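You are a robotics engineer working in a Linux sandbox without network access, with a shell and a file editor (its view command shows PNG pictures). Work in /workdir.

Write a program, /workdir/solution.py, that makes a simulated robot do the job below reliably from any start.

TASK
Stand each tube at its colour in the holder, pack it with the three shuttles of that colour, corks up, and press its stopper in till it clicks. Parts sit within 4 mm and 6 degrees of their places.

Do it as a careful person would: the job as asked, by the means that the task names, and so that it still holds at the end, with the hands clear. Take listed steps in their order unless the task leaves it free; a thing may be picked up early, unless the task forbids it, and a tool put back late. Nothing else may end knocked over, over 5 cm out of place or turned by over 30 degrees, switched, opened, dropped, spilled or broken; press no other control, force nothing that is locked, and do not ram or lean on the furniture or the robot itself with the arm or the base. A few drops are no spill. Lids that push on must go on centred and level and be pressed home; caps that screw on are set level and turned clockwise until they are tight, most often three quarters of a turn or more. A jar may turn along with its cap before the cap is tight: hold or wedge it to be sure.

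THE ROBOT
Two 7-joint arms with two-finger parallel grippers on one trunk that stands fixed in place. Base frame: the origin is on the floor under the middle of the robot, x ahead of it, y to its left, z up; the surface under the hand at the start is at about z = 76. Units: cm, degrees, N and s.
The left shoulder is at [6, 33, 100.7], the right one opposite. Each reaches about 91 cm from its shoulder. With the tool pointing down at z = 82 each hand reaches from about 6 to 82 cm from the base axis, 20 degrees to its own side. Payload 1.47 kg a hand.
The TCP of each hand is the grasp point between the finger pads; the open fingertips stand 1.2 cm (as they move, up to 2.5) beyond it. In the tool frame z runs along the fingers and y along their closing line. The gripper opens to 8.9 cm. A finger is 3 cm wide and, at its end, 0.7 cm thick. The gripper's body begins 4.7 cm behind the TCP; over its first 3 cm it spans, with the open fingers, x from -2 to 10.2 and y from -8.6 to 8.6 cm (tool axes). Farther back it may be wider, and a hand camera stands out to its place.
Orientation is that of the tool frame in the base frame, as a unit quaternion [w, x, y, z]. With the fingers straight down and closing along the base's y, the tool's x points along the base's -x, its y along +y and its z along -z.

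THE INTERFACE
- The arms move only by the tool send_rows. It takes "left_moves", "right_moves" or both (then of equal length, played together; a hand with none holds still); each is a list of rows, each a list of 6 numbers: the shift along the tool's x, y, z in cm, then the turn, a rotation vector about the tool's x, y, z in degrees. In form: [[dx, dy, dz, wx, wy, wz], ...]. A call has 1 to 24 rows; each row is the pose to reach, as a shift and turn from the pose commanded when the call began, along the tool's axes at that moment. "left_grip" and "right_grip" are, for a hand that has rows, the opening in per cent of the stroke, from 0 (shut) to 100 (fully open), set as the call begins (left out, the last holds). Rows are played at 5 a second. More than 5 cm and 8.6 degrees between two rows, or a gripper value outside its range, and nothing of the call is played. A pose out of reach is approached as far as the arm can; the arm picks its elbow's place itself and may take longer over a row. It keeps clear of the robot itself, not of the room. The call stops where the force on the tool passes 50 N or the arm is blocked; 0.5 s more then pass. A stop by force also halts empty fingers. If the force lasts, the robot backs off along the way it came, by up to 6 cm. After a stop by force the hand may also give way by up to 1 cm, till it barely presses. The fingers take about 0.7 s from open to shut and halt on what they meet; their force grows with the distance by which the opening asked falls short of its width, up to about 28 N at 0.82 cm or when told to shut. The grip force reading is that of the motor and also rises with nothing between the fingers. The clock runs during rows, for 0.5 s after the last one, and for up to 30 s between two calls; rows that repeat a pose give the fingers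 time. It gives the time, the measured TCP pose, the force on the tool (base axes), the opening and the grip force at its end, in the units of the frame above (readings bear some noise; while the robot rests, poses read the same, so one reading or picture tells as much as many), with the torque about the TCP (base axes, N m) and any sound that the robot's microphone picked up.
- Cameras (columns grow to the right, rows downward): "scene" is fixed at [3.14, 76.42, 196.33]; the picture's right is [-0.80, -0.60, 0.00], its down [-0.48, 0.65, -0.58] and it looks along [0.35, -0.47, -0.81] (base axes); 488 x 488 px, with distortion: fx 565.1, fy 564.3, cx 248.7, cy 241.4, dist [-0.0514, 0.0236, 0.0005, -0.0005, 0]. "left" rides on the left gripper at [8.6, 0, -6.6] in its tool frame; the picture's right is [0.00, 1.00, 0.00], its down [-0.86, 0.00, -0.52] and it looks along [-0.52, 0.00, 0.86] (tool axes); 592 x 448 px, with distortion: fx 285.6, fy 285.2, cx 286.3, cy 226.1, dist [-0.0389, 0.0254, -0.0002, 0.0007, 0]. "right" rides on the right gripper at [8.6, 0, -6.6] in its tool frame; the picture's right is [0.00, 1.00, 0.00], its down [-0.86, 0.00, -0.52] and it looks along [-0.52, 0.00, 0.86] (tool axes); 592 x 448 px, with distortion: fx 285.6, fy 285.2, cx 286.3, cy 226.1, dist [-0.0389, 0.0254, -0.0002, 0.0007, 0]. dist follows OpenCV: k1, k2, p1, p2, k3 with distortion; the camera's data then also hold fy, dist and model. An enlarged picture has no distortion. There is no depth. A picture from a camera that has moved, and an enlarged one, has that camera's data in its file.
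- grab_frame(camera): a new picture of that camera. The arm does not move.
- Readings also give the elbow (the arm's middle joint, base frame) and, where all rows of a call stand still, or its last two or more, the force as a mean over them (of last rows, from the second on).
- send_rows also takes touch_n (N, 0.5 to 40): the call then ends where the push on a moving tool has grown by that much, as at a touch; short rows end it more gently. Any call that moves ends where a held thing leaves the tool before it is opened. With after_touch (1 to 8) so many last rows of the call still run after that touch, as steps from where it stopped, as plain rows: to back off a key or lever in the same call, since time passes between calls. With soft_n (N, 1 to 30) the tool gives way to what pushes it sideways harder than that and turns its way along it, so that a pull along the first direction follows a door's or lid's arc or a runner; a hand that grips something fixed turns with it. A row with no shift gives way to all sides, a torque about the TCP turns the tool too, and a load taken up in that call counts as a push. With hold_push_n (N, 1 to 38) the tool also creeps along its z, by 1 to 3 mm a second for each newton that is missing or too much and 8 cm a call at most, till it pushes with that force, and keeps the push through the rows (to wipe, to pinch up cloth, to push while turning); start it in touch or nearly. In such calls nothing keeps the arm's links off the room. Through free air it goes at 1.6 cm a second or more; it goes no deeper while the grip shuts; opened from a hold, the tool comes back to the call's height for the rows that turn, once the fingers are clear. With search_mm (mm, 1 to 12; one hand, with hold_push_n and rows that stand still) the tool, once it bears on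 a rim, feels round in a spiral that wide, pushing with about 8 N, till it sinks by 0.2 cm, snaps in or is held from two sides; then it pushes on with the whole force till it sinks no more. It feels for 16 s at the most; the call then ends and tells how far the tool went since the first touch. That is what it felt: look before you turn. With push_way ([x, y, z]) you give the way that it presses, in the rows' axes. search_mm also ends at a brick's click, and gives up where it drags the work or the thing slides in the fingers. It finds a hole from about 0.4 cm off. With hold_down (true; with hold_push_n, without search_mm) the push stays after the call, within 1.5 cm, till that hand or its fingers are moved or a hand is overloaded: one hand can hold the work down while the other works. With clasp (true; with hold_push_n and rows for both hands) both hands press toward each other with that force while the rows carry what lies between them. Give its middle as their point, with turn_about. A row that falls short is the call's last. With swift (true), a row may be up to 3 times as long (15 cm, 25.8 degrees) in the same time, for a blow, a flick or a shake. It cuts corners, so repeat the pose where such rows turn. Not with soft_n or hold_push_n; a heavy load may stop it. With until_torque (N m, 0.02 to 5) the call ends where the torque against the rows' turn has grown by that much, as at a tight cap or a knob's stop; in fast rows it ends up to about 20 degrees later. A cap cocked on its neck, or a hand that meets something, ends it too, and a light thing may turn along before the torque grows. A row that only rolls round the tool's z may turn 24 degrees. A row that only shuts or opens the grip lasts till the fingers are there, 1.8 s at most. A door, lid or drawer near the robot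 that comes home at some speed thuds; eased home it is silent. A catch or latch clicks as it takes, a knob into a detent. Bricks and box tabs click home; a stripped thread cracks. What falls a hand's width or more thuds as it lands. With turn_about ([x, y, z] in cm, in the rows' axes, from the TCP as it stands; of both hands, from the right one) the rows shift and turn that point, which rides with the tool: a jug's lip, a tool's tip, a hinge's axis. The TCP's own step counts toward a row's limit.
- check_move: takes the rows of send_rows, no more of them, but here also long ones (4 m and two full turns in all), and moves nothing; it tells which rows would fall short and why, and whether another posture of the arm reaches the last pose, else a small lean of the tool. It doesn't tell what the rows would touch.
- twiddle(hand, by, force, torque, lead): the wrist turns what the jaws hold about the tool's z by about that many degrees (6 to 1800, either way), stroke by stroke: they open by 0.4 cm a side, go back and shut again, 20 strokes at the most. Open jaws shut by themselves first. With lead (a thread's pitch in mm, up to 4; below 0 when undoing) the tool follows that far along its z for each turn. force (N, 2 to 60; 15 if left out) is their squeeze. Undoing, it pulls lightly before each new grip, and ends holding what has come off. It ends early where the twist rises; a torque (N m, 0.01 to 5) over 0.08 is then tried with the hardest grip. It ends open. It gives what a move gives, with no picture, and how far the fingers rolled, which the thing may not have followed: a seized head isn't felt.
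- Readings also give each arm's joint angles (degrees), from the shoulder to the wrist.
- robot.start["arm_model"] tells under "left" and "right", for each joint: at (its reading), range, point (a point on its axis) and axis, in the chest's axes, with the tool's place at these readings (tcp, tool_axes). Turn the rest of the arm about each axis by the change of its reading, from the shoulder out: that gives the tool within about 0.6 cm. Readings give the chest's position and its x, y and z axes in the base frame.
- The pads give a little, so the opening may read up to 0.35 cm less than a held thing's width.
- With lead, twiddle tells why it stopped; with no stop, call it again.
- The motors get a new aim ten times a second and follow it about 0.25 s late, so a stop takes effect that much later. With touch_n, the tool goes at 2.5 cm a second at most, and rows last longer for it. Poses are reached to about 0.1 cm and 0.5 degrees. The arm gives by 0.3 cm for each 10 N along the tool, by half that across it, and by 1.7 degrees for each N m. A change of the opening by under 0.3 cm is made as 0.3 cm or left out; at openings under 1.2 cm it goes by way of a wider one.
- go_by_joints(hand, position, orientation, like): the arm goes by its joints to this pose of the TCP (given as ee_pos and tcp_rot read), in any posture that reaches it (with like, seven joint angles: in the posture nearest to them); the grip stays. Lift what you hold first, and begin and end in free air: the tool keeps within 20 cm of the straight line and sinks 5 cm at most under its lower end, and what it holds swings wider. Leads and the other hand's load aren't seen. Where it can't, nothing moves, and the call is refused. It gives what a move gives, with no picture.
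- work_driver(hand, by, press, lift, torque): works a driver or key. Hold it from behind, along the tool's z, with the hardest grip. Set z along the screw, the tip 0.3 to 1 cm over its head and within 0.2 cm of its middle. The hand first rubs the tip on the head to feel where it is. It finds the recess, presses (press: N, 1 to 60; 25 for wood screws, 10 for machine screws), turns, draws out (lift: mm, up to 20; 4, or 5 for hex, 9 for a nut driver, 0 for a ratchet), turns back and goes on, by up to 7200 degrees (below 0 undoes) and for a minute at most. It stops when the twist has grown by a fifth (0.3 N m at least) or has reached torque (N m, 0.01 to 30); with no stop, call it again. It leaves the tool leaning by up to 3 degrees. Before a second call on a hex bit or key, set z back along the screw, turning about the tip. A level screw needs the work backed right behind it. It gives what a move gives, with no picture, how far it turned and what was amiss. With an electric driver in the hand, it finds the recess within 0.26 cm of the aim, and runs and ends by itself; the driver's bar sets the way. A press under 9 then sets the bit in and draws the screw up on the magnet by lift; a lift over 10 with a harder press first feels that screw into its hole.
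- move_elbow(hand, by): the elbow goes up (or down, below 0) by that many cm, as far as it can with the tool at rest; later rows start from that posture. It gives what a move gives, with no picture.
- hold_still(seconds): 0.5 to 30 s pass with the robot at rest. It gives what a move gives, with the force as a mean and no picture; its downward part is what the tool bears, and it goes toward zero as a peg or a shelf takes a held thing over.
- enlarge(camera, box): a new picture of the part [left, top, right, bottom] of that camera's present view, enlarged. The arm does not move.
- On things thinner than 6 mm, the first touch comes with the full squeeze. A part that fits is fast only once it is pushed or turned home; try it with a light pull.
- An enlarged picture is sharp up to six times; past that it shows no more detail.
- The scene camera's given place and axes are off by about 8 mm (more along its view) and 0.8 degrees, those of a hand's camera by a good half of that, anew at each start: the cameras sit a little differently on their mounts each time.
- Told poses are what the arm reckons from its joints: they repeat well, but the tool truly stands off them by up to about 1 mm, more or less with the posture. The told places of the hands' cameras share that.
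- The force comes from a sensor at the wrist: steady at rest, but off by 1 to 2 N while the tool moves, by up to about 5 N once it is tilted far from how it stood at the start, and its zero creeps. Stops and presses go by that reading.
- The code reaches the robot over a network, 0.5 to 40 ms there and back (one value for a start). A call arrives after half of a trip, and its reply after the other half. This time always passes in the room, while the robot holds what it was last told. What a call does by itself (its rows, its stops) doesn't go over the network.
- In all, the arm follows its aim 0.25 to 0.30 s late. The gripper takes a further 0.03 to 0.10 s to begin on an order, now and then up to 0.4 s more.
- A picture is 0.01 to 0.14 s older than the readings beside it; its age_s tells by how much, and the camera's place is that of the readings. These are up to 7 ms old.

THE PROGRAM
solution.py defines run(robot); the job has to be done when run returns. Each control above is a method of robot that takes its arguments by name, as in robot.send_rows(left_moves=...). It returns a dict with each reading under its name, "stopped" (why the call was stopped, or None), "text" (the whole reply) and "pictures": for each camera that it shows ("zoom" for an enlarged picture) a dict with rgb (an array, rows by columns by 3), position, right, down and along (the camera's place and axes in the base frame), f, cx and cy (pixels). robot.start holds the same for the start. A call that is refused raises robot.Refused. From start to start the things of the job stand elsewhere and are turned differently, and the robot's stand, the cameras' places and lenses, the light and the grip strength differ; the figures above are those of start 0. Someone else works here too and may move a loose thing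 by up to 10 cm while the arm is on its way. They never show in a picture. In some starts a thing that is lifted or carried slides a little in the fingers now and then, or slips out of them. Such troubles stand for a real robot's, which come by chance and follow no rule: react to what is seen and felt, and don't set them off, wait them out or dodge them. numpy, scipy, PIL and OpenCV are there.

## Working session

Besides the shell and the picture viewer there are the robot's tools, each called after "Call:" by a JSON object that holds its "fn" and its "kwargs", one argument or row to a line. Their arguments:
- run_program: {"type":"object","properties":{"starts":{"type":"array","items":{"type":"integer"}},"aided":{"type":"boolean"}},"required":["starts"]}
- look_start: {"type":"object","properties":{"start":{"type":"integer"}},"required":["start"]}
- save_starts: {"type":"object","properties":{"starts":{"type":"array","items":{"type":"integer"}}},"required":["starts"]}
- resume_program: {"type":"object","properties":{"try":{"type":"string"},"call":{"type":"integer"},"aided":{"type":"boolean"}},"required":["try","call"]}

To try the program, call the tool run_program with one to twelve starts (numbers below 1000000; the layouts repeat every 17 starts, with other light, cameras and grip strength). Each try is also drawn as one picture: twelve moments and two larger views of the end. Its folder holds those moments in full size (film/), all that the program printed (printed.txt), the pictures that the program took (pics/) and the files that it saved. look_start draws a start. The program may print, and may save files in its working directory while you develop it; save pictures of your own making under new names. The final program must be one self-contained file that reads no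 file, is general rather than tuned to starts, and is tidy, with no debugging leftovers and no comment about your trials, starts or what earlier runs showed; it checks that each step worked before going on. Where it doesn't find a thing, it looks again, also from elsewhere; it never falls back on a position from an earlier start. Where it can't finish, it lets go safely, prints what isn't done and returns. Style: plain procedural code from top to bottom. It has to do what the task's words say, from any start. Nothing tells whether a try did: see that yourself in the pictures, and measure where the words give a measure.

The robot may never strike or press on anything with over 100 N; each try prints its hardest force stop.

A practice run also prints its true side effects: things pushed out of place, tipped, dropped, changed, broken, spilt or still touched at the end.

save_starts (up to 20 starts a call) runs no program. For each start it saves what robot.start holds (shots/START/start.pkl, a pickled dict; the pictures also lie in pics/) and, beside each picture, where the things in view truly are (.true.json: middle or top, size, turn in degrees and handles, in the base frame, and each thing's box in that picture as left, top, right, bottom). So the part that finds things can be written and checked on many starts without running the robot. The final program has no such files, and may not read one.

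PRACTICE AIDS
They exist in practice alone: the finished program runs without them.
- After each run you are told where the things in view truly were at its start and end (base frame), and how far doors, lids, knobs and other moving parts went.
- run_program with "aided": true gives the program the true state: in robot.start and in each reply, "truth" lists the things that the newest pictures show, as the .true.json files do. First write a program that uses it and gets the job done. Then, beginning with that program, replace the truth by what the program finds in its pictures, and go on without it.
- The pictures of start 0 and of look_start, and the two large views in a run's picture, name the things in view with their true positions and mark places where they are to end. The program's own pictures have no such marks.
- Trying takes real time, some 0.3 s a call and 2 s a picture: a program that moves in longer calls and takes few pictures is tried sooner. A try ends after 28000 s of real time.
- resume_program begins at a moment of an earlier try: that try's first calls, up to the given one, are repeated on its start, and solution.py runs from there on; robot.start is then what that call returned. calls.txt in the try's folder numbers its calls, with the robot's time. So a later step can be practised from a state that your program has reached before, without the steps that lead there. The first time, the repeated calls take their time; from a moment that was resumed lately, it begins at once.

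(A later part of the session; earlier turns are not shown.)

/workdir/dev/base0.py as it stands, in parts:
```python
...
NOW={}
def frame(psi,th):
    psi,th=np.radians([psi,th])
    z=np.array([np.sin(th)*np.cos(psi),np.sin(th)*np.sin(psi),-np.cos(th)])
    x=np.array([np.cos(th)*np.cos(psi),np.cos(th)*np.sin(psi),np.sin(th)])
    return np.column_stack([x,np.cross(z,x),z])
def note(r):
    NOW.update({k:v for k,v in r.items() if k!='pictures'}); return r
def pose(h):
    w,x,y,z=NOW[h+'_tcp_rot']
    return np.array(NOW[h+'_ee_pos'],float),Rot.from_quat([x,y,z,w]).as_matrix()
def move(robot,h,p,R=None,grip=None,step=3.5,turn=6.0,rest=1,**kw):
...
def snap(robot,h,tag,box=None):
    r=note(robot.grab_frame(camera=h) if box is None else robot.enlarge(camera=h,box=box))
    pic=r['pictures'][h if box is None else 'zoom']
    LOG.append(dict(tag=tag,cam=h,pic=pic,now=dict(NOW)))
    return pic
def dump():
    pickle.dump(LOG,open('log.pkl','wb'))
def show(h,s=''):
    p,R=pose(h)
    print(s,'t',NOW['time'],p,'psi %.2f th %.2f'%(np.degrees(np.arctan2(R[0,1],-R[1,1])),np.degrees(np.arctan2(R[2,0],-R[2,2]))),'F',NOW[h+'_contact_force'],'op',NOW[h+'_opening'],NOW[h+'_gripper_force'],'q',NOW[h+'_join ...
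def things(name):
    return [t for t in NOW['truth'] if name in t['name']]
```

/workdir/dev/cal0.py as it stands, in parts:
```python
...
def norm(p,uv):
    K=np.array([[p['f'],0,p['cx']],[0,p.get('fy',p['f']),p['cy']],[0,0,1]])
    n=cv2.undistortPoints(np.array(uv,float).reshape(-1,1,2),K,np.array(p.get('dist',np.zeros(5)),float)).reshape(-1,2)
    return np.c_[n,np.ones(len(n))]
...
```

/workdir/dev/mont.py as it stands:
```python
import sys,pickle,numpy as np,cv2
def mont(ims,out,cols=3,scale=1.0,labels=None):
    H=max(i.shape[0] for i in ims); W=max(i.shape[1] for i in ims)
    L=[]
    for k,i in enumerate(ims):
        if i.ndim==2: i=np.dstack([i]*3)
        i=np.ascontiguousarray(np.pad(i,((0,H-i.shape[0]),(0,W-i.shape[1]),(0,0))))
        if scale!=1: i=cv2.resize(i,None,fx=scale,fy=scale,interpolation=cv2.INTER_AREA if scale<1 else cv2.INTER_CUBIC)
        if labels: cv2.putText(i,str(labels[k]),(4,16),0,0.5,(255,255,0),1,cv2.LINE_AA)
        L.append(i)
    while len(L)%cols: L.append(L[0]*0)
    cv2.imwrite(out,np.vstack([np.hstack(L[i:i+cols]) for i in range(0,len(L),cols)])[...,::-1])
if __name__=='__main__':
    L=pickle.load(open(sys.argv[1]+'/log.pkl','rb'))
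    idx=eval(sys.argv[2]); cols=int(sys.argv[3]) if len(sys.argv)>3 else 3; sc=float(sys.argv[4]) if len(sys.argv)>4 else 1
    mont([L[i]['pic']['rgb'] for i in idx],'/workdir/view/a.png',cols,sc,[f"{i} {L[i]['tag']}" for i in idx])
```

View /workdir/view/a.png

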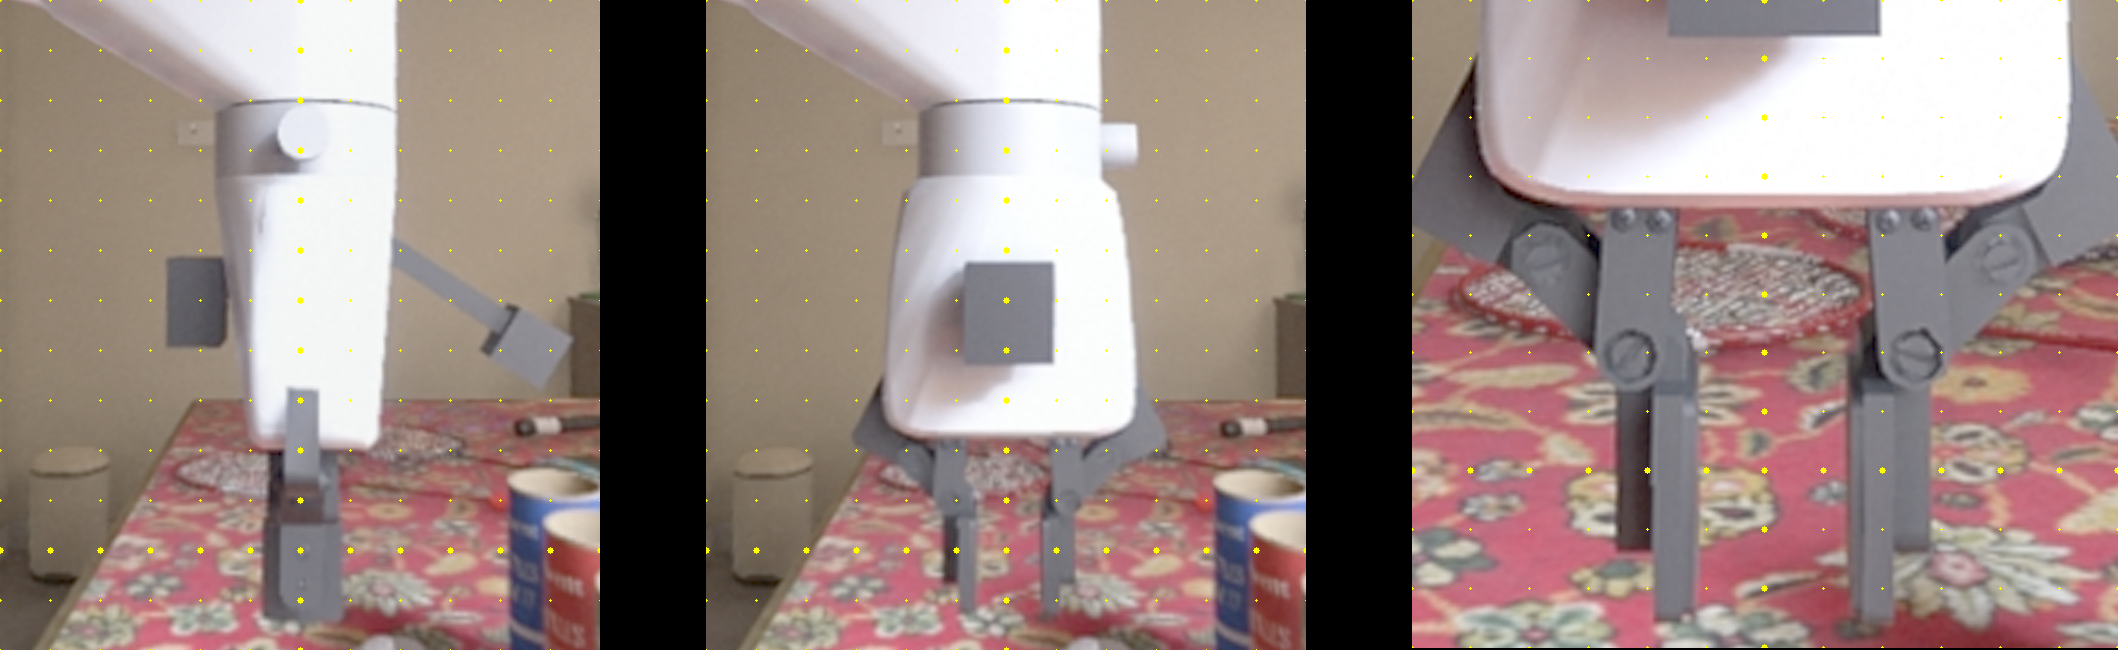

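```bash
cd /workdir/dev; cat > ex3.py <<'E'
UP=np.array([0,0,1.0])
SH={'left':np.array([6,33,100.7]),'right':np.array([6,-33,100.7])}
def head(h,p): return np.degrees(np.arctan2(p[1]-SH[h][1],p[0]-SH[h][0]))
def sounds(r): return [l for l in r['text'].split('\n') if not l.startswith(('left_','right_','chest','time','left j','right j'))]
def tr(name): print('   ',[(t['centre'],t['tilt'],t['foot_top_z']) for t in things(name)])
def run(robot):
    note(robot.start)
    T=list(NOW['truth'])
    for h,s in (('left',1),('right',-1)):
        r=note(robot.go_by_joints(hand=h,position=[48,28*s,108],orientation=[float(v) for v in np.roll(Rot.from_matrix(frame(0,20)).as_quat(),1)],like=[5,-20,0,125,0,50,0]))
    H=[t for t in T if 'holder' in t['name']][0]
    ax=np.array([np.cos(np.radians(H['yaw'])),np.sin(np.radians(H['yaw'])),0])
    sock={c:np.array([*H['centre'][:2],76.0])+k*9.5*ax for c,k in (('green',-1),('blue',0),('red',1))}
    h='left'
    for c in ('green','red','blue'):
        t=[t for t in T if c+' tube' in t['name']][0]
        g=np.array([*t['centre'][:2],91.2]); R=frame(0,30)
        move(robot,h,[g[0],g[1],108],R,grip=95); move(robot,h,g+5*UP,R); snap(robot,h,'tube pre')
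        r=move(robot,h,g,R,step=1.5,touch_n=6); show(h,'at tube')
        r=move(robot,h,g,R,grip=74,rest=3); show(h,'gripped'); print(sounds(r))
        move(robot,h,g+17*UP,R); show(h,'lifted'); snap(robot,h,'tube held'); tr(c+' tube')
        s=sock[c]; R=frame(head(h,s),30)
        move(robot,h,s+UP*32.2,R); move(robot,h,s+UP*19,R); show(h,'over'); snap(robot,h,'tube over'); tr(c+' tube')
        r=move(robot,h,s+UP*14.2,R,step=0.5,touch_n=5); show(h,'down'); print(sounds(r))
        move(robot,h,pose(h)[0],R,grip=92,rest=3); move(robot,h,s+UP*24,R); snap(robot,h,'tube set'); tr(c+' tube'); tr('holder')
        move(robot,h,s+UP*32,R)
    move(robot,h,[45,35,108],frame(0,15),grip=100)
    h='right'
    top={}
    S=sorted([t for t in T if 'shuttle' in t['name']],key=lambda t:t['centre'][0]+100*(t['tilt']>0))
    for n,t in enumerate(S):
        c=t['name'].split('-')[0]
        if t['tilt']>0: continue
        R=frame(head(h,t['centre']),35)
        f=np.array([R[0,2],R[1,2],0]); f/=np.linalg.norm(f)
        apex=np.array([*t['centre'][:2],83.1])-0.3*f
        g=apex-R@np.array([-1.5,0,2.5])
        move(robot,h,[g[0],g[1],100],R,grip=50); move(robot,h,g+6*UP,R); snap(robot,h,'sh pre')
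        r=move(robot,h,g,R,step=1.5,touch_n=6); show(h,'at shuttle')
        r=move(robot,h,g,R,grip=24,rest=3); show(h,'gripped'); print(sounds(r))
        move(robot,h,g+18*UP,R); show(h,'lifted'); snap(robot,h,'sh held'); tr(t['name'])
        if n==0:
            move(robot,h,[50,-5,100],frame(0,35))
            move(robot,'left',[52,25,108],frame(-45,60)); move(robot,'left',[51,12,99],frame(-88,100)); show('left')
            snap(robot,'left','sh side'); snap(robot,'left','sh sidez',[200,130,400,330])
            move(robot,'left',[52,25,108],frame(-45,60)); move(robot,'left',[45,35,108],frame(0,15))
        tube=[t for t in NOW['truth'] if c+' tube' in t['name']][0]
        s=np.array([*tube['centre'][:2],tube['foot_top_z'][1]])
        R=frame(head(h,s),35); f=np.array([R[0,2],R[1,2],0]); f/=np.linalg.norm(f)
        e=s+6.3*UP-0.3*f-R@np.array([-1.5,0,2.5])
        move(robot,h,e+2*UP,R); move(robot,h,e+0.5*UP,R); show(h,'over'); snap(robot,h,'sh over'); tr(t['name'])
        r=move(robot,h,e-6.8*UP,R,step=0.6,touch_n=3); show(h,'down'); print(sounds(r))
        r=move(robot,h,pose(h)[0],R,grip=38,rest=4); show(h,'let go'); print(sounds(r))
        move(robot,h,e+2*UP,R); snap(robot,h,'sh in'); tr(t['name'])
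    move(robot,h,[45,-35,108],frame(0,15),grip=100)
    h='left'
    S=[t for t in T if 'stopper' in t['name'] and t['tilt']==0]
    for n,(t,c) in enumerate(zip(S,('green','blue'))):
        R=frame(head(h,t['centre']),25)
        f=np.array([R[0,2],R[1,2],0]); f/=np.linalg.norm(f)
        apex=np.array([*t['centre'][:2],78.1])-0.3*f
        g=apex-R@np.array([-1.5,0,2.5])
        move(robot,h,[g[0],g[1],100],R,grip=45); move(robot,h,g+6*UP,R); snap(robot,h,'st pre')
        r=move(robot,h,g-1*UP,R,step=0.5,touch_n=3); show(h,'at stopper'); print(g)
        g2=pose(h)[0]+0.15*UP
        move(robot,h,g2,R)
        r=move(robot,h,g2,R,grip=0,rest=3); show(h,'gripped'); print(sounds(r))
        move(robot,h,g+18*UP,R); show(h,'lifted'); snap(robot,h,'st held'); tr(t['name'])
        if n==0:
            move(robot,h,[50,5,100],frame(0,25))
            move(robot,'right',[52,-25,108],frame(45,60)); move(robot,'right',[51,-12,100],frame(88,100)); show('right')
            snap(robot,'right','st side'); snap(robot,'right','st sidez',[200,130,400,330])
            move(robot,'right',[52,-25,108],frame(45,60)); move(robot,'right',[45,-35,108],frame(0,15))
        tube=[t for t in NOW['truth'] if c+' tube' in t['name']][0]
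        s=np.array([*tube['centre'][:2],tube['foot_top_z'][1]])
        R=frame(head(h,s),25); f=np.array([R[0,2],R[1,2],0]); f/=np.linalg.norm(f)
        e=s+(g2[2]-g[2]+78.1-76.8)*UP-0.3*f-R@np.array([-1.5,0,2.5])
        move(robot,h,e+3*UP,R); move(robot,h,e+0.5*UP,R); show(h,'over'); snap(robot,h,'st over'); tr(t['name']); print(e)
        for k in range(1,12):
            r=move(robot,h,e-(0.2*k-0.2)*UP,R,rest=2); show(h,'down'); print(sounds(r)); tr(t['name'])
            if NOW[h+'_contact_force'][2]>32: break
        r=move(robot,h,pose(h)[0],R,grip=45,rest=4); show(h,'let go'); print(sounds(r))
        move(robot,h,e+6*UP,R); snap(robot,h,'st in'); tr(t['name'])
    dump()
E
cat base0.py ex3.py > ../solution.py
```

```text
(no output)
```

Call:
{"fn": "run_program", "kwargs": {
  "starts": [3],
  "aided": true
}}

```text
start 3: the program ran to its end; ended at 316 s after 224 calls; force stops 0; side effects: none; picture: runs/006_start3/film.png
truly, at the start (base frame, cm): tube holder middle [65.2, 3.8, 77.8], turned 175.0 degrees; short green tube middle [69.2, 21.3, 84.4], turned -90.0 degrees; green-band shuttle middle [60.1, -23.3, 81.1], turned 92.0 degrees; green-band shuttle middle [68.5, -38.5, 81.1], turned 92.0 degrees; green-band shuttle middle [76.0, -30.5, 81.1], turned 92.0 degrees; short blue tube middle [69.0, 40.3, 84.4], turned -90.0 degrees; blue-band shuttle middle [60.4, -31.0, 81.1], turned 92.0 degrees; blue-band shuttle middle [67.9, -23.0, 81.1], turned 92.0 degrees; blue-band shuttle middle [76.3, -38.3, 81.1], turned 92.0 degrees; short red tube middle [69.1, 30.8, 84.4], turned -90.0 degrees; red-band shuttle middle [55.6, -40.6, 80.9], turned 61.0 degrees; red-band shuttle middle [68.2, -30.8, 81.1], turned 92.0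 degrees; red-band shuttle middle [75.7, -22.7, 81.1], turned 92.0 degrees; white tube stopper middle [56.0, 41.9, 78.0], turned -4.0 degrees; white tube stopper middle [60.4, 30.7, 78.0], turned 90.0 degrees; white tube stopper middle [58.8, 21.2, 78.0], turned 16.0 degrees
truly, at the end (base frame, cm): tube holder middle [65.2, 3.8, 77.8], turned 175.0 degrees; short green tube middle [74.7, 2.9, 84.8], turned -115.0 degrees; green-band shuttle middle [74.6, 3.1, 81.9], turned 70.0 degrees; green-band shuttle middle [74.6, 3.2, 84.5], turned 68.0 degrees; green-band shuttle middle [74.6, 3.3, 87.0], turned 117.0 degrees; short blue tube middle [65.2, 3.7, 84.8], turned -118.0 degrees; blue-band shuttle middle [68.3, 12.8, 79.5], turned 162.0 degrees; short red tube middle [55.7, 4.7, 84.8], turned -119.0 degrees; red-band shuttle middle [55.6, -40.6, 80.9], turned 61.0 degrees; red-band shuttle middle [56.6, 2.9, 93.9], turned 131.0 degrees; white tube stopper middle [56.0, 41.9, 78.0], turned -4.0 degrees; white tube stopper middle [67.3, 36.2, 78.0], turned 88.0 degrees; white tube stopper middle [65.2, 3.7, 92.9], turned 2.0 degrees; shuttle tube leaflet middle [94.2, -9.0, 89.3], turned -93.0 degrees; tube board middle [64.8, 30.8, 76.4], turned -89.0 degrees; shuttle board middle [68.2, -30.8, 76.4], turned -88.0 degrees
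80.2]), ([67.3, 36.2, 78.0], 0, [76.8, 79.3]), ([65.2, 3.7, 93.5], 0, [92.2, 94.7])]
down t 303.7 [65.3   3.72 96.1 ] psi -26.18 th 24.80 F [-0.3, 0.6, 0.1] op 2.4 27.9 q [4.9, 23.0, 24.4, 99.2, -15.7, 35.7, 10.2]
[]
    [([56.0, 41.9, 78.0], 15, [75.8, 80.2]), ([67.3, 36.2, 78.0], 0, [76.8, 79.3]), ([65.3, 3.7, 93.2], 1, [91.9, 94.5])]
down t 304.9 [65.14  3.71 96.01] psi -26.18 th 24.80 F [0.0, 0.6, 0.2] op 2.4 28.1 q [4.9, 22.8, 24.4, 99.5, -15.7, 35.4, 10.4]
[]
    [([56.0, 41.9, 78.0], 15, [75.8, 80.2]), ([67.3, 36.2, 78.0], 0, [76.8, 79.3]), ([65.1, 3.6, 93.1], 1, [91.8, 94.4])]
down t 306.0 [65.19  3.72 95.87] psi -26.15 th 25.34 F [-0.9, 0.9, 3.2] op 2.4 28.2 q [4.9, 22.7, 24.2, 100.1, -16.0, 34.3, 10.5]
[]
    [([56.0, 41.9, 78.0], 15, [75.8, 80.2]), ([67.3, 36.2, 78.0], 0, [76.8, 79.3]), ([65.2, 3.6, 93.0], 0, [91.7, 94.2])]
down t 307.2 [65.26  3.67 95.86] psi -26.70 th 25.10 F [-1.4, 1.3, 7.4] op 2.4 28.0 q [4.9, 23.0, 24.4, 99.7, -16.0, 34.7, 9.9]
[]
    [([56.0, 41.9, 78.0], 15, [75.8, 80.2]), ([67.3, 36.2, 78.0], 0, [76.8, 79.3]), ([65.3, 3.6, 93.0], 0, [91.7, 94.2])]
down t 308.3 [65.27  3.62 95.84] psi -26.17 th 25.37 F [-1.6, 1.4, 12.6] op 2.4 28.2 q [5.1, 23.0, 24.2, 99.8, -16.1, 34.4, 10.6]
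[]
    [([56.0, 41.9, 78.0], 15, [75.8, 80.2]), ([67.3, 36.2, 78.0], 0, [76.8, 79.3]), ([65.3, 3.6, 92.9], 0, [91.7, 94.2])]
down t 309.5 [65.31  3.65 95.73] psi -26.13 th 25.67 F [-2.1, 2.6, 18.9] op 2.4 28.0 q [4.8, 23.0, 24.3, 100.2, -15.8, 33.8, 10.4]
['heard: snap']
    [([56.0, 41.9, 78.0], 15, [75.8, 80.2]), ([67.3, 36.2, 78.0], 0, [76.8, 79.3]), ([65.3, 3.6, 92.9], 0, [91.6, 94.1])]
down t 310.6 [65.33  3.59 95.64] psi -26.63 th 25.37 F [-2.8, 1.6, 25.8] op 2.4 27.6 q [5.0, 23.3, 24.2, 99.9, -16.1, 34.0, 10.1]
[]
    [([56.0, 41.9, 78.0], 15, [75.8, 80.2]), ([67.3, 36.2, 78.0], 0, [76.8, 79.3]), ([65.3, 3.5, 92.8], 1, [91.5, 94.1])]
down t 311.8 [65.34  3.6  95.62] psi -26.19 th 25.61 F [-2.5, 1.6, 33.6] op 2.4 27.9 q [5.1, 23.2, 24.0, 100.1, -16.1, 33.6, 10.6]
[]
    [([56.0, 41.9, 78.0], 15, [75.8, 80.2]), ([67.3, 36.2, 78.0], 0, [76.8, 79.3]), ([65.3, 3.5, 92.8], 1, [91.5, 94.1])]
let go t 314.9 [65.37  3.54 95.28] psi -26.29 th 24.69 F [-0.4, 1.4, 32.1] op 4.03 9.5 q [5.6, 23.9, 23.7, 99.1, -15.8, 34.9, 10.3]
[]
STOP stopped in row 4 (left hand): the held thing left the tool; the commanded pose is now the measured one
    [([56.0, 41.9, 78.0], 15, [75.8, 80.2]), ([67.3, 36.2, 78.0], 0, [76.8, 79.3]), ([65.2, 3.7, 92.9], 0, [91.6, 94.1])]
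```

```bash
cd /workdir; sed -e 's/ q \[.*//' -e '/^\[\]$/d' runs/006_start3/printed.txt | cut -c1-200 | head -150
```

```text
at tube t 13.6 [69.2  21.29 91.23] psi 0.08 th 30.27 F [0.1, 0.4, 0.0] op 8.48 0.1
gripped t 14.9 [69.19 21.28 91.3 ] psi 0.03 th 29.91 F [0.2, 0.5, 0.6] op 6.88 8.0
lifted t 16.7 [ 69.2   21.34 108.13] psi 0.11 th 29.91 F [0.3, 0.2, -0.1] op 6.88 8.2
    [([69.2, 21.3, 101.2], 0, [93.6, 108.9])]
over t 20.2 [74.66  3.03 95.05] psi -23.70 th 30.00 F [0.2, 0.3, -0.1] op 6.88 8.0
    [([74.6, 3.0, 88.2], 0, [80.5, 95.8])]
STOP stopped in row 10 (left hand): the force on the tool changed by as much as was asked; the commanded pose now lies on the row's line, as far along as the tool got
down t 22.8 [74.67  2.98 91.63] psi -23.69 th 29.90 F [0.0, 0.5, -0.2] op 6.88 8.1
["stopped in row 10 (left hand): the force on the tool changed by as much as was asked; the commanded pose now lies on the row's line, as far along as the tool got"]
    [([74.6, 3.1, 84.8], 0, [77.2, 92.4])]
    [([65.2, 3.8, 77.8], 0, [76.0, 79.6])]
at tube t 33.9 [69.08 30.76 91.19] psi 0.03 th 30.02 F [-0.1, 0.6, 0.5] op 8.45 0.0
gripped t 35.3 [69.07 30.76 91.21] psi 0.03 th 30.02 F [-0.1, 0.7, 1.0] op 6.88 8.3
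lifted t 37.0 [ 69.18  30.92 108.25] psi 0.13 th 29.80 F [0.4, 0.5, 0.0] op 6.88 7.8
    [([69.2, 30.8, 101.4], 0, [93.8, 109.1])]
over t 41.2 [55.67  4.72 95.01] psi -29.63 th 29.86 F [0.1, 0.3, 0.0] op 6.88 7.7
    [([55.7, 4.7, 88.2], 0, [80.6, 95.8])]
STOP stopped in row 9 (left hand): the force on the tool changed by as much as was asked; the commanded pose now lies on the row's line, as far along as the tool got
down t 43.6 [55.7   4.63 91.57] psi -29.47 th 29.81 F [0.1, 0.2, 0.0] op 6.88 7.9
["stopped in row 9 (left hand): the force on the tool changed by as much as was asked; the commanded pose now lies on the row's line, as far along as the tool got"]
    [([55.7, 4.6, 84.8], 0, [77.2, 92.4])]
    [([65.2, 3.8, 77.8], 0, [76.0, 79.6])]
at tube t 55.0 [69.03 40.26 91.19] psi -0.03 th 30.02 F [0.2, 0.4, 0.4] op 8.45 0.1
gripped t 56.4 [69.07 40.31 91.21] psi -0.50 th 30.02 F [-0.2, 0.1, 0.7] op 6.88 8.3
lifted t 58.1 [ 68.94  40.32 108.24] psi 0.08 th 30.02 F [0.1, 0.1, 0.0] op 6.88 8.3
    [([68.9, 40.3, 101.5], 0, [93.8, 109.1])]
over t 62.8 [65.23  3.85 94.93] psi -26.75 th 30.18 F [0.0, 0.1, 0.0] op 6.88 8.0
    [([65.2, 3.8, 88.1], 0, [80.5, 95.7])]
STOP stopped in row 10 (left hand): the force on the tool changed by as much as was asked; the commanded pose now lies on the row's line, as far along as the tool got
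down t 65.4 [65.23  3.77 91.6 ] psi -26.26 th 30.15 F [-0.3, 0.4, 1.1] op 6.88 8.2
["stopped in row 10 (left hand): the force on the tool changed by as much as was asked; the commanded pose now lies on the row's line, as far along as the tool got"]
    [([65.2, 3.8, 84.8], 0, [77.2, 92.4])]
    [([65.2, 3.8, 77.8], 0, [76.0, 79.6])]
at shuttle t 78.7 [ 59.58 -23.29  86.02] psi 10.16 th 34.96 F [-0.6, 0.0, -0.4] op 4.45 0.1
gripped t 80.1 [ 59.66 -23.41  86.  ] psi 10.16 th 34.96 F [0.0, 0.2, 0.0] op 2.53 17.9
lifted t 82.0 [ 59.57 -23.37 103.99] psi 10.02 th 35.03 F [-0.1, 0.1, -0.5] op 2.53 18.4
    [([60.0, -23.2, 99.1], 0, [94.8, 103.5]), ([68.5, -38.5, 81.1], 0, [76.8, 85.5]), ([76.0, -30.5, 81.1], 0, [76.8, 85.5])]
 t 89.9 [50.99 12.03 98.96] psi -87.88 th 99.82 F [-0.4, 0.5, 0.6] op 8.83 0.0
over t 99.0 [ 74.17   2.87 102.22] psi 27.75 th 34.87 F [-0.4, 0.2, -0.5] op 2.53 17.7
    [([74.5, 3.2, 97.4], 0, [93.0, 101.8]), ([68.5, -38.5, 81.1], 0, [76.8, 85.5]), ([76.0, -30.5, 81.1], 0, [76.8, 85.5])]
STOP stopped in row 3 (right hand): the force on the tool changed by as much as was asked; the commanded pose now lies on the row's line, as far along as the tool got
down t 100.4 [ 74.15   2.94 101.49] psi 27.86 th 34.86 F [0.0, 0.0, -0.3] op 2.53 18.7
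["stopped in row 3 (right hand): the force on the tool changed by as much as was asked; the commanded pose now lies on the row's line, as far along as the tool got"]
let go t 102.0 [ 74.15   2.94 101.49] psi 27.85 th 35.30 F [0.0, 0.3, -0.6] op 3.44 0.0
    [([76.9, 3.7, 94.1], 50, [89.0, 99.2]), ([68.5, -38.5, 81.1], 0, [76.8, 85.5]), ([76.0, -30.5, 81.1], 0, [76.8, 85.5])]
at shuttle t 110.6 [ 59.85 -31.03  86.05] psi 2.07 th 35.16 F [-0.2, 0.1, -0.3] op 4.45 0.0
gripped t 111.9 [ 59.93 -31.    86.09] psi 2.03 th 35.02 F [-0.2, 0.1, 0.6] op 2.56 18.5
lifted t 113.9 [ 59.83 -31.12 103.96] psi 2.06 th 34.91 F [-0.3, 0.3, -0.3] op 2.56 18.4
    [([60.4, -31.0, 99.0], 1, [94.6, 103.4]), ([67.9, -23.0, 81.1], 0, [76.8, 85.5]), ([76.3, -38.3, 81.1], 0, [76.8, 85.5])]
over t 117.8 [ 64.77   3.46 102.13] psi 31.84 th 34.93 F [-0.2, 0.0, -0.4] op 2.56 18.3
    [([65.1, 3.9, 97.2], 1, [92.8, 101.6]), ([67.9, -23.0, 81.1], 0, [76.8, 85.5]), ([76.3, -38.3, 81.1], 0, [76.8, 85.5])]
STOP stopped in row 3 (right hand): the force on the tool changed by as much as was asked; the commanded pose now lies on the row's line, as far along as the tool got
down t 119.0 [ 64.77   3.52 101.58] psi 31.82 th 34.79 F [-0.3, 0.3, 0.3] op 2.56 18.7
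["stopped in row 3 (right hand): the force on the tool changed by as much as was asked; the commanded pose now lies on the row's line, as far along as the tool got"]
let go t 120.6 [ 64.77   3.53 101.62] psi 31.86 th 35.07 F [-0.2, 0.2, -0.2] op 3.36 0.1
    [([64.8, 4.5, 82.4], 9, [77.6, 87.1]), ([67.9, -23.0, 81.1], 0, [76.8, 85.5]), ([76.3, -38.3, 81.1], 0, [76.8, 85.5])]
at shuttle t 128.5 [ 67.41 -23.    86.04] psi 9.04 th 34.77 F [-0.5, 0.1, -0.1] op 4.45 0.1
gripped t 129.8 [ 67.35 -23.1   86.1 ] psi 9.44 th 35.42 F [-0.1, 0.8, 2.4] op 2.53 18.4
lifted t 131.8 [ 67.53 -23.06 103.89] psi 9.18 th 34.56 F [-0.3, 0.6, -0.3] op 2.53 16.0
    [([65.2, 3.6, 81.9], 0, [77.6, 86.3]), ([68.0, -22.8, 98.9], 1, [94.5, 103.3]), ([76.3, -38.3, 81.1], 0, [76.8, 85.5])]
over t 135.1 [ 64.84   3.56 102.18] psi 31.46 th 34.90 F [-0.3, 0.1, -0.7] op 2.53 16.3
    [([65.2, 3.6, 81.9], 0, [77.6, 86.3]), ([65.2, 4.0, 97.3], 1, [92.9, 101.7]), ([76.3, -38.3, 81.1], 0, [76.8, 85.5])]
STOP stopped in row 3 (right hand): the force on the tool changed by as much as was asked; the commanded pose now lies on the row's line, as far along as the tool got
down t 136.3 [ 64.85   3.5  101.57] psi 31.40 th 34.83 F [-0.1, 0.2, -0.5] op 2.53 15.3
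["stopped in row 3 (right hand): the force on the tool changed by as much as was asked; the commanded pose now lies on the row's line, as far along as the tool got"]
let go t 137.9 [ 64.84   3.53 101.62] psi 32.17 th 35.05 F [-0.2, 0.1, -0.1] op 3.44 0.0
    [([65.2, 3.6, 81.9], 0, [77.6, 86.3]), ([67.0, 2.6, 94.2], 39, [88.2, 100.2]), ([76.3, -38.3, 81.1], 0, [76.8, 85.5])]
at shuttle t 146.1 [ 67.72 -30.82  86.05] psi 2.11 th 35.16 F [-0.3, 0.0, -0.3] op 4.45 0.0
gripped t 148.0 [ 67.75 -30.87  86.11] psi 2.10 th 35.17 F [0.0, 0.5, 2.2] op 2.56 16.6
lifted t 150.0 [ 67.7  -30.8  103.95] psi 2.10 th 34.91 F [-0.3, 0.3, -0.2] op 2.56 16.9
    [([55.6, -40.6, 80.9], 12, [75.7, 86.0]), ([68.2, -30.7, 99.0], 1, [94.6, 103.4]), ([75.7, -22.7, 81.1], 0, [76.8, 85.5])]
over t 153.9 [ 55.29   4.28 102.06] psi 37.45 th 35.05 F [-0.2, -0.1, 0.1] op 2.56 17.2
    [([55.6, -40.6, 80.9], 12, [75.7, 86.0]), ([55.5, 4.7, 97.1], 1, [92.7, 101.5]), ([75.7, -22.7, 81.1], 0, [76.8, 85.5])]
STOP stopped in row 3 (right hand): the force on the tool changed by as much as was asked; the commanded pose now lies on the row's line, as far along as the tool got
down t 155.2 [ 55.27   4.4  101.62] psi 37.45 th 35.05 F [-0.3, 0.6, 0.5] op 2.56 16.6
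["stopped in row 3 (right hand): the force on the tool changed by as much as was asked; the commanded pose now lies on the row's line, as far along as the tool got"]
let go t 156.7 [ 55.22   4.26 101.63] psi 37.00 th 34.70 F [-0.4, 0.1, 0.0] op 3.36 0.0
    [([55.6, -40.6, 80.9], 12, [75.7, 86.0]), ([57.0, 3.0, 94.0], 37, [88.6, 99.3]), ([75.7, -22.7, 81.1], 0, [76.8, 85.5])]
at shuttle t 165.6 [ 68.   -38.48  86.06] psi -4.81 th 34.96 F [-0.4, 0.3, -0.4] op 4.45 0.1
gripped t 166.9 [ 68.02 -38.49  86.11] psi -5.33 th 35.21 F [-0.7, 0.3, 1.8] op 2.53 18.2
lifted t 168.9 [ 68.04 -38.44 103.97] psi -4.90 th 34.83 F [-0.2, 0.1, -0.4] op 2.53 18.5
    [([76.9, 3.7, 94.1], 50, [89.0, 99.2]), ([68.5, -38.4, 99.0], 1, [94.6, 103.4]), ([76.0, -30.5, 81.1], 0, [76.8, 85.5])]
over t 173.1 [ 74.09   3.03 101.91] psi 27.85 th 35.30 F [-0.4, 0.3, -0.6] op 2.53 18.3
    [([74.6, 3.0, 81.9], 0, [77.6, 86.3]), ([74.4, 3.3, 97.0], 2, [92.5, 101.4]), ([76.0, -30.5, 81.1], 0, [76.8, 85.5])]
STOP stopped in row 2 (right hand): the force on the tool changed by as much as was asked; the commanded pose now lies on the row's line, as far along as the tool got
down t 174.2 [ 74.07   3.05 101.71] psi 27.77 th 35.44 F [-0.2, 0.4, -0.4] op 2.53 18.4
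["stopped in row 2 (right hand): the force on the tool changed by as much as was asked; the commanded pose now lies on the row's line, as far along as the tool got"]
let go t 175.7 [ 74.13   2.96 101.73] psi 27.77 th 34.65 F [-0.1, 0.0, -0.2] op 3.39 0.0
    [([74.6, 3.0, 81.9], 0, [77.6, 86.3]), ([75.6, 1.2, 94.1], 36, [88.6, 99.6]), ([76.0, -30.5, 81.1], 0, [76.8, 85.5])]
at shuttle t 183.8 [ 75.17 -22.73  86.03] psi 8.48 th 35.14 F [-0.4, 0.4, 0.1] op 4.4 0.0
gripped t 185.2 [ 75.2  -22.78  86.  ] psi 8.49 th 35.11 F [-0.1, 0.3, -0.1] op 2.53 18.4
lifted t 187.1 [ 75.3  -22.8  104.01] psi 8.45 th 34.77 F [-0.6, 0.1, -0.2] op 2.53 18.2
    [([55.6, -40.6, 80.9], 12, [75.7, 86.0]), ([55.8, 4.7, 81.9], 0, [77.6, 86.3]), ([75.8, -22.6, 99.2], 1, [94.8, 103.5])]
over t 190.9 [ 55.28   4.39 102.13] psi 36.96 th 35.13 F [0.0, 0.6, -0.2] op 2.53 18.2
    [([55.6, -40.6, 80.9], 12, [75.7, 86.0]), ([55.8, 4.7, 81.9], 0, [77.6, 86.3]), ([55.6, 4.8, 97.2], 0, [92.9, 101.6])]
STOP stopped in row 3 (right hand): the force on the tool changed by as much as was asked; the commanded pose now lies on the row's line, as far along as the tool got
down t 192.1 [ 55.34   4.45 101.54] psi 36.96 th 35.13 F [0.0, 0.2, -0.5] op 2.56 18.3
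["stopped in row 3 (right hand): the force on the tool changed by as much as was asked; the commanded pose now lies on the row's line, as far along as the tool got"]
let go t 193.7 [ 55.3    4.36 101.58] psi 37.46 th 34.59 F [-0.5, 0.3, -0.2] op 3.44 0.1
    [([55.6, -40.6, 80.9], 12, [75.7, 86.0]), ([55.8, 4.7, 81.9], 0, [77.6, 86.3]), ([56.6, 2.9, 93.9], 36, [88.3, 99.6])]
at shuttle t 202.4 [ 75.48 -30.55  86.02] psi 1.85 th 34.92 F [-0.2, 0.3, -0.4] op 4.45 0.2
gripped t 203.7 [ 75.49 -30.52  86.03] psi 2.36 th 35.05 F [-0.2, 0.4, 0.0] op 2.56 17.8
lifted t 205.7 [ 75.5  -30.46 104.02] psi 1.89 th 35.05 F [-0.2, 0.3, -0.1] op 2.56 18.1
    [([74.6, 3.0, 81.9], 0, [77.6, 86.3]), ([75.6, 1.2, 94.1], 36, [88.6, 99.6]), ([76.0, -30.3, 99.1], 0, [94.7, 103.5])]
over t 209.6 [ 74.24   2.56 102.09] psi 27.67 th 34.65 F [-0.3, 0.3, -0.3] op 2.56 18.0
    [([74.6, 3.0, 81.9], 0, [77.6, 86.3]), ([74.6, 3.0, 84.4], 0, [80.1, 88.8]), ([74.6, 2.9, 97.2], 0, [92.8, 101.6])]
down t 213.3 [74.22  2.69 94.75] psi 27.67 th 34.65 F [-0.2, 0.2, -0.5] op 2.56 17.7
let go t 214.8 [74.21  2.71 94.87] psi 27.67 th 35.36 F [-0.2, 0.4, -0.4] op 3.44 0.1
    [([74.6, 3.0, 81.9], 0, [77.6, 86.3]), ([74.6, 3.0, 84.4], 0, [80.1, 88.8]), ([74.6, 3.1, 86.9], 0, [82.6, 91.3])]
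at shuttle t 225.5 [ 75.76 -38.3   85.93] psi -4.10 th 34.95 F [-0.5, 0.4, -0.3] op 4.45 0.0
gripped t 226.8 [ 75.84 -38.31  86.08] psi -4.57 th 35.06 F [-0.5, 0.3, -0.1] op 2.53 17.8
lifted t 228.8 [ 75.77 -38.16 103.97] psi -4.45 th 34.96 F [-0.4, 0.4, -0.2] op 2.53 18.1
    [([65.3, 3.7, 81.9], 0, [77.6, 86.3]), ([67.0, 2.7, 94.2], 39, [88.2, 100.2]), ([76.3, -38.1, 99.1], 0, [94.7, 103.4])]
over t 233.3 [ 64.75   3.63 102.24] psi 32.13 th 34.77 F [0.0, 0.1, 1.5] op 2.53 17.9
    [([65.4, 4.3, 82.4], 9, [77.4, 87.4]), ([66.2, 7.2, 91.0], 26, [85.5, 96.5]), ([65.1, 4.0, 97.3], 1, [92.9, 101.7])]
STOP stopped in row 2 (right hand): the force on the tool changed by as much as was asked; the commanded pose now lies on the row's line, as far along as the tool got
down t 234.3 [ 64.77   3.68 102.23] psi 32.05 th 34.92 F [-0.3, -0.1, 0.9] op 2.53 18.7
["stopped in row 2 (right hand): the force on the tool changed by as much as was asked; the commanded pose now lies on the row's line, as far along as the tool got"]
let go t 235.9 [ 64.78   3.68 102.24] psi 32.08 th 34.95 F [-0.1, 0.1, -0.4] op 3.39 0.1
['heard: thud']
    [([65.3, 3.7, 81.9], 0, [77.6, 86.3]), ([65.2, 3.6, 84.4], 0, [80.1, 88.8]), ([68.2, 12.9, 79.6], 86, [75.1, 84.1])]
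at stopper t 247.6 [60.46 30.67 80.  ] psi -2.34 th 24.96 F [-0.1, 0.4, 0.2] op 3.97 0.1
[60.40291342 30.69987682 80.99969686]
gripped t 249.8 [60.47 30.63 80.17] psi -2.58 th 25.29 F [-0.1, 0.4, 0.3] op 0.0 22.9
lifted t 251.8 [60.58 30.66 98.98] psi -2.61 th 24.60 F [-0.2, 0.6, 0.3] op 0.0 21.9
    [([56.0, 41.9, 78.0], 15, [75.8, 80.2]), ([67.3, 36.2, 78.0], 0, [76.8, 79.3]), ([58.8, 21.2, 78.0], 0, [76.8, 79.3])]
 t 260.1 [ 50.82 -12.05 100.  ] psi 88.32 th 100.28 F [-0.2, 0.4, -0.2] op 8.88 0.0
over t 269.5 [74.73  3.05 96.03] psi -23.98 th 24.90 F [0.0, 0.3, 0.0] op 0.0 22.6
    [([56.0, 41.9, 78.0], 15, [75.8, 80.2]), ([67.3, 36.2, 78.0], 0, [76.8, 79.3]), ([58.8, 21.2, 78.0], 0, [76.8, 79.3])]
[74.70267234  2.99883304 95.75      ]
down t 270.7 [74.62  2.98 95.89] psi -23.51 th 25.11 F [-0.2, 0.6, 0.4] op 0.0 22.8
    [([56.0, 41.9, 78.0], 15, [75.8, 80.2]), ([67.3, 36.2, 78.0], 0, [76.8, 79.3]), ([58.8, 21.2, 78.0], 0, [76.8, 79.3])]
down t 271.8 [74.72  2.92 95.54] psi -23.51 th 25.11 F [-0.2, 0.6, 0.5] op 0.0 22.9
    [([56.0, 41.9, 78.0], 15, [75.8, 80.2]), ([67.3, 36.2, 78.0], 0, [76.8, 79.3]), ([58.8, 21.2, 78.0], 0, [76.8, 79.3])]
down t 273.0 [74.73  3.06 95.37] psi -23.51 th 25.11 F [-0.2, 0.4, 0.4] op 0.0 22.4
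    [([56.0, 41.9, 78.0], 15, [75.8, 80.2]), ([67.3, 36.2, 78.0], 0, [76.8, 79.3]), ([58.8, 21.2, 78.0], 0, [76.8, 79.3])]
down t 274.1 [74.7   2.95 95.17] psi -23.48 th 24.63 F [-0.3, 0.5, 0.4] op 0.0 22.5
    [([56.0, 41.9, 78.0], 15, [75.8, 80.2]), ([67.3, 36.2, 78.0], 0, [76.8, 79.3]), ([58.8, 21.2, 78.0], 0, [76.8, 79.3])]
down t 275.3 [74.73  3.06 94.93] psi -24.00 th 25.03 F [-0.3, 0.6, 0.2] op 0.0 23.0
    [([56.0, 41.9, 78.0], 15, [75.8, 80.2]), ([67.3, 36.2, 78.0], 0, [76.8, 79.3]), ([58.8, 21.2, 78.0], 0, [76.8, 79.3])]
down t 276.4 [74.7   2.98 94.8 ] psi -23.48 th 25.09 F [-0.1, 0.5, 0.4] op 0.0 22.8
    [([56.0, 41.9, 78.0], 15, [75.8, 80.2]), ([67.3, 36.2, 78.0], 0, [76.8, 79.3]), ([58.8, 21.2, 78.0], 0, [76.8, 79.3])]
down t 277.6 [74.71  2.98 94.5 ] psi -23.51 th 24.99 F [0.0, 0.4, 0.2] op 0.0 22.6
    [([56.0, 41.9, 78.0], 15, [75.8, 80.2]), ([67.3, 36.2, 78.0], 0, [76.8, 79.3]), ([58.8, 21.2, 78.0], 0, [76.8, 79.3])]
down t 278.8 [74.71  2.99 94.38] psi -23.48 th 25.09 F [-0.1, 0.7, 0.4] op 0.0 23.0
    [([56.0, 41.9, 78.0], 15, [75.8, 80.2]), ([67.3, 36.2, 78.0], 0, [76.8, 79.3]), ([58.8, 21.2, 78.0], 0, [76.8, 79.3])]
down t 279.9 [74.65  3.03 94.16] psi -23.48 th 25.09 F [-0.2, 0.4, 0.7] op 0.0 22.5
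    [([56.0, 41.9, 78.0], 15, [75.8, 80.2]), ([67.3, 36.2, 78.0], 0, [76.8, 79.3]), ([58.8, 21.2, 78.0], 0, [76.8, 79.3])]
down t 281.1 [74.67  3.02 94.12] psi -23.94 th 24.63 F [-0.2, 0.7, 3.1] op 0.0 23.1
    [([56.0, 41.9, 78.0], 15, [75.8, 80.2]), ([67.3, 36.2, 78.0], 0, [76.8, 79.3]), ([58.8, 21.2, 78.0], 0, [76.8, 79.3])]
```

```bash
cd /workdir; python3 - <<'E'
import pickle
L=pickle.load(open('runs/006_start3/log.pkl','rb'))
print([(i,l['tag']) for i,l in enumerate(L)])
E
tail -42 runs/006_start3/printed.txt | sed -e 's/ q \[.*//' -e '/^\[\]$/d' | head -12; python3 dev/mont.py runs/006_start3 "[0,1,2,3,12,13,15,16,17,36,37,46]" 4 0.85
```

```text
[(0, 'tube pre'), (1, 'tube held'), (2, 'tube over'), (3, 'tube set'), (4, 'tube pre'), (5, 'tube held'), (6, 'tube over'), (7, 'tube set'), (8, 'tube pre'), (9, 'tube held'), (10, 'tube over'), (11, 'tube set'), (12, 'sh pre'), (13, 'sh held'), (14, 'sh side'), (15, 'sh sidez'), (16, 'sh over'), (17, 'sh in'), (18, 'sh pre'), (19, 'sh held'), (20, 'sh over'), (21, 'sh in'), (22, 'sh pre'), (23, 'sh held'), (24, 'sh over'), (25, 'sh in'), (26, 'sh pre'), (27, 'sh held'), (28, 'sh over'), (29, 'sh in'), (30, 'sh pre'), (31, 'sh held'), (32, 'sh over'), (33, 'sh in'), (34, 'sh pre'), (35, 'sh held'), (36, 'sh over'), (37, 'sh in'), (38, 'sh pre'), (39, 'sh held'), (40, 'sh over'), (41, 'sh in'), (42, 'sh pre'), (43, 'sh held'), (44, 'sh over'), (45, 'sh in'), (46, 'st pre'), (47, 'st held'), (48, 'st side'), (49, 'st sidez'), (50, 'st over'), (51, 'st in'), (52, 'st pre'), (53, 'st held'), (54, 'st over'), (55, 'st in')]
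[58.80284582 21.199364   80.99969686]
gripped t 295.1 [58.85 21.15 80.92] psi -12.76 th 25.30 F [-0.1, 0.4, 0.2] op 2.4 27.9
lifted t 297.1 [58.76 21.21 99.07] psi -12.28 th 24.88 F [-0.2, 0.5, 0.2] op 2.4 28.0
    [([56.0, 41.9, 78.0], 15, [75.8, 80.2]), ([67.3, 36.2, 78.0], 0, [76.8, 79.3]), ([58.8, 21.1, 96.2], 1, [94.9, 97.5])]
over t 300.2 [65.12  3.73 97.05] psi -26.38 th 25.01 F [-0.2, 0.4, 0.5] op 2.4 27.9
    [([56.0, 41.9, 78.0], 15, [75.8, 80.2]), ([67.3, 36.2, 78.0], 0, [76.8, 79.3]), ([65.1, 3.7, 94.2], 0, [92.9, 95.4])]
[65.20261345  3.69870652 96.51      ]
down t 301.4 [65.26  3.68 96.45] psi -26.38 th 25.01 F [-0.2, 0.6, 0.4] op 2.4 27.9
    [([56.0, 41.9, 78.0], 15, [75.8, 80.2]), ([67.3, 36.2, 78.0], 0, [76.8, 79.3]), ([65.3, 3.6, 93.6], 0, [92.3, 94.8])]
down t 302.5 [65.18  3.72 96.34] psi -26.43 th 25.17 F [-0.2, 0.8, 0.2] op 2.4 27.5
    [([56.0, 41.9, 78.0], 15, [75.8, 80.2]), ([67.3, 36.2, 78.0], 0, [76.8, 79.3]), ([65.2, 3.7, 93.5], 0, [92.2, 94.7])]
down t 303.7 [65.3   3.72 96.1 ] psi -26.18 th 24.80 F [-0.3, 0.6, 0.1] op 2.4 27.9
```

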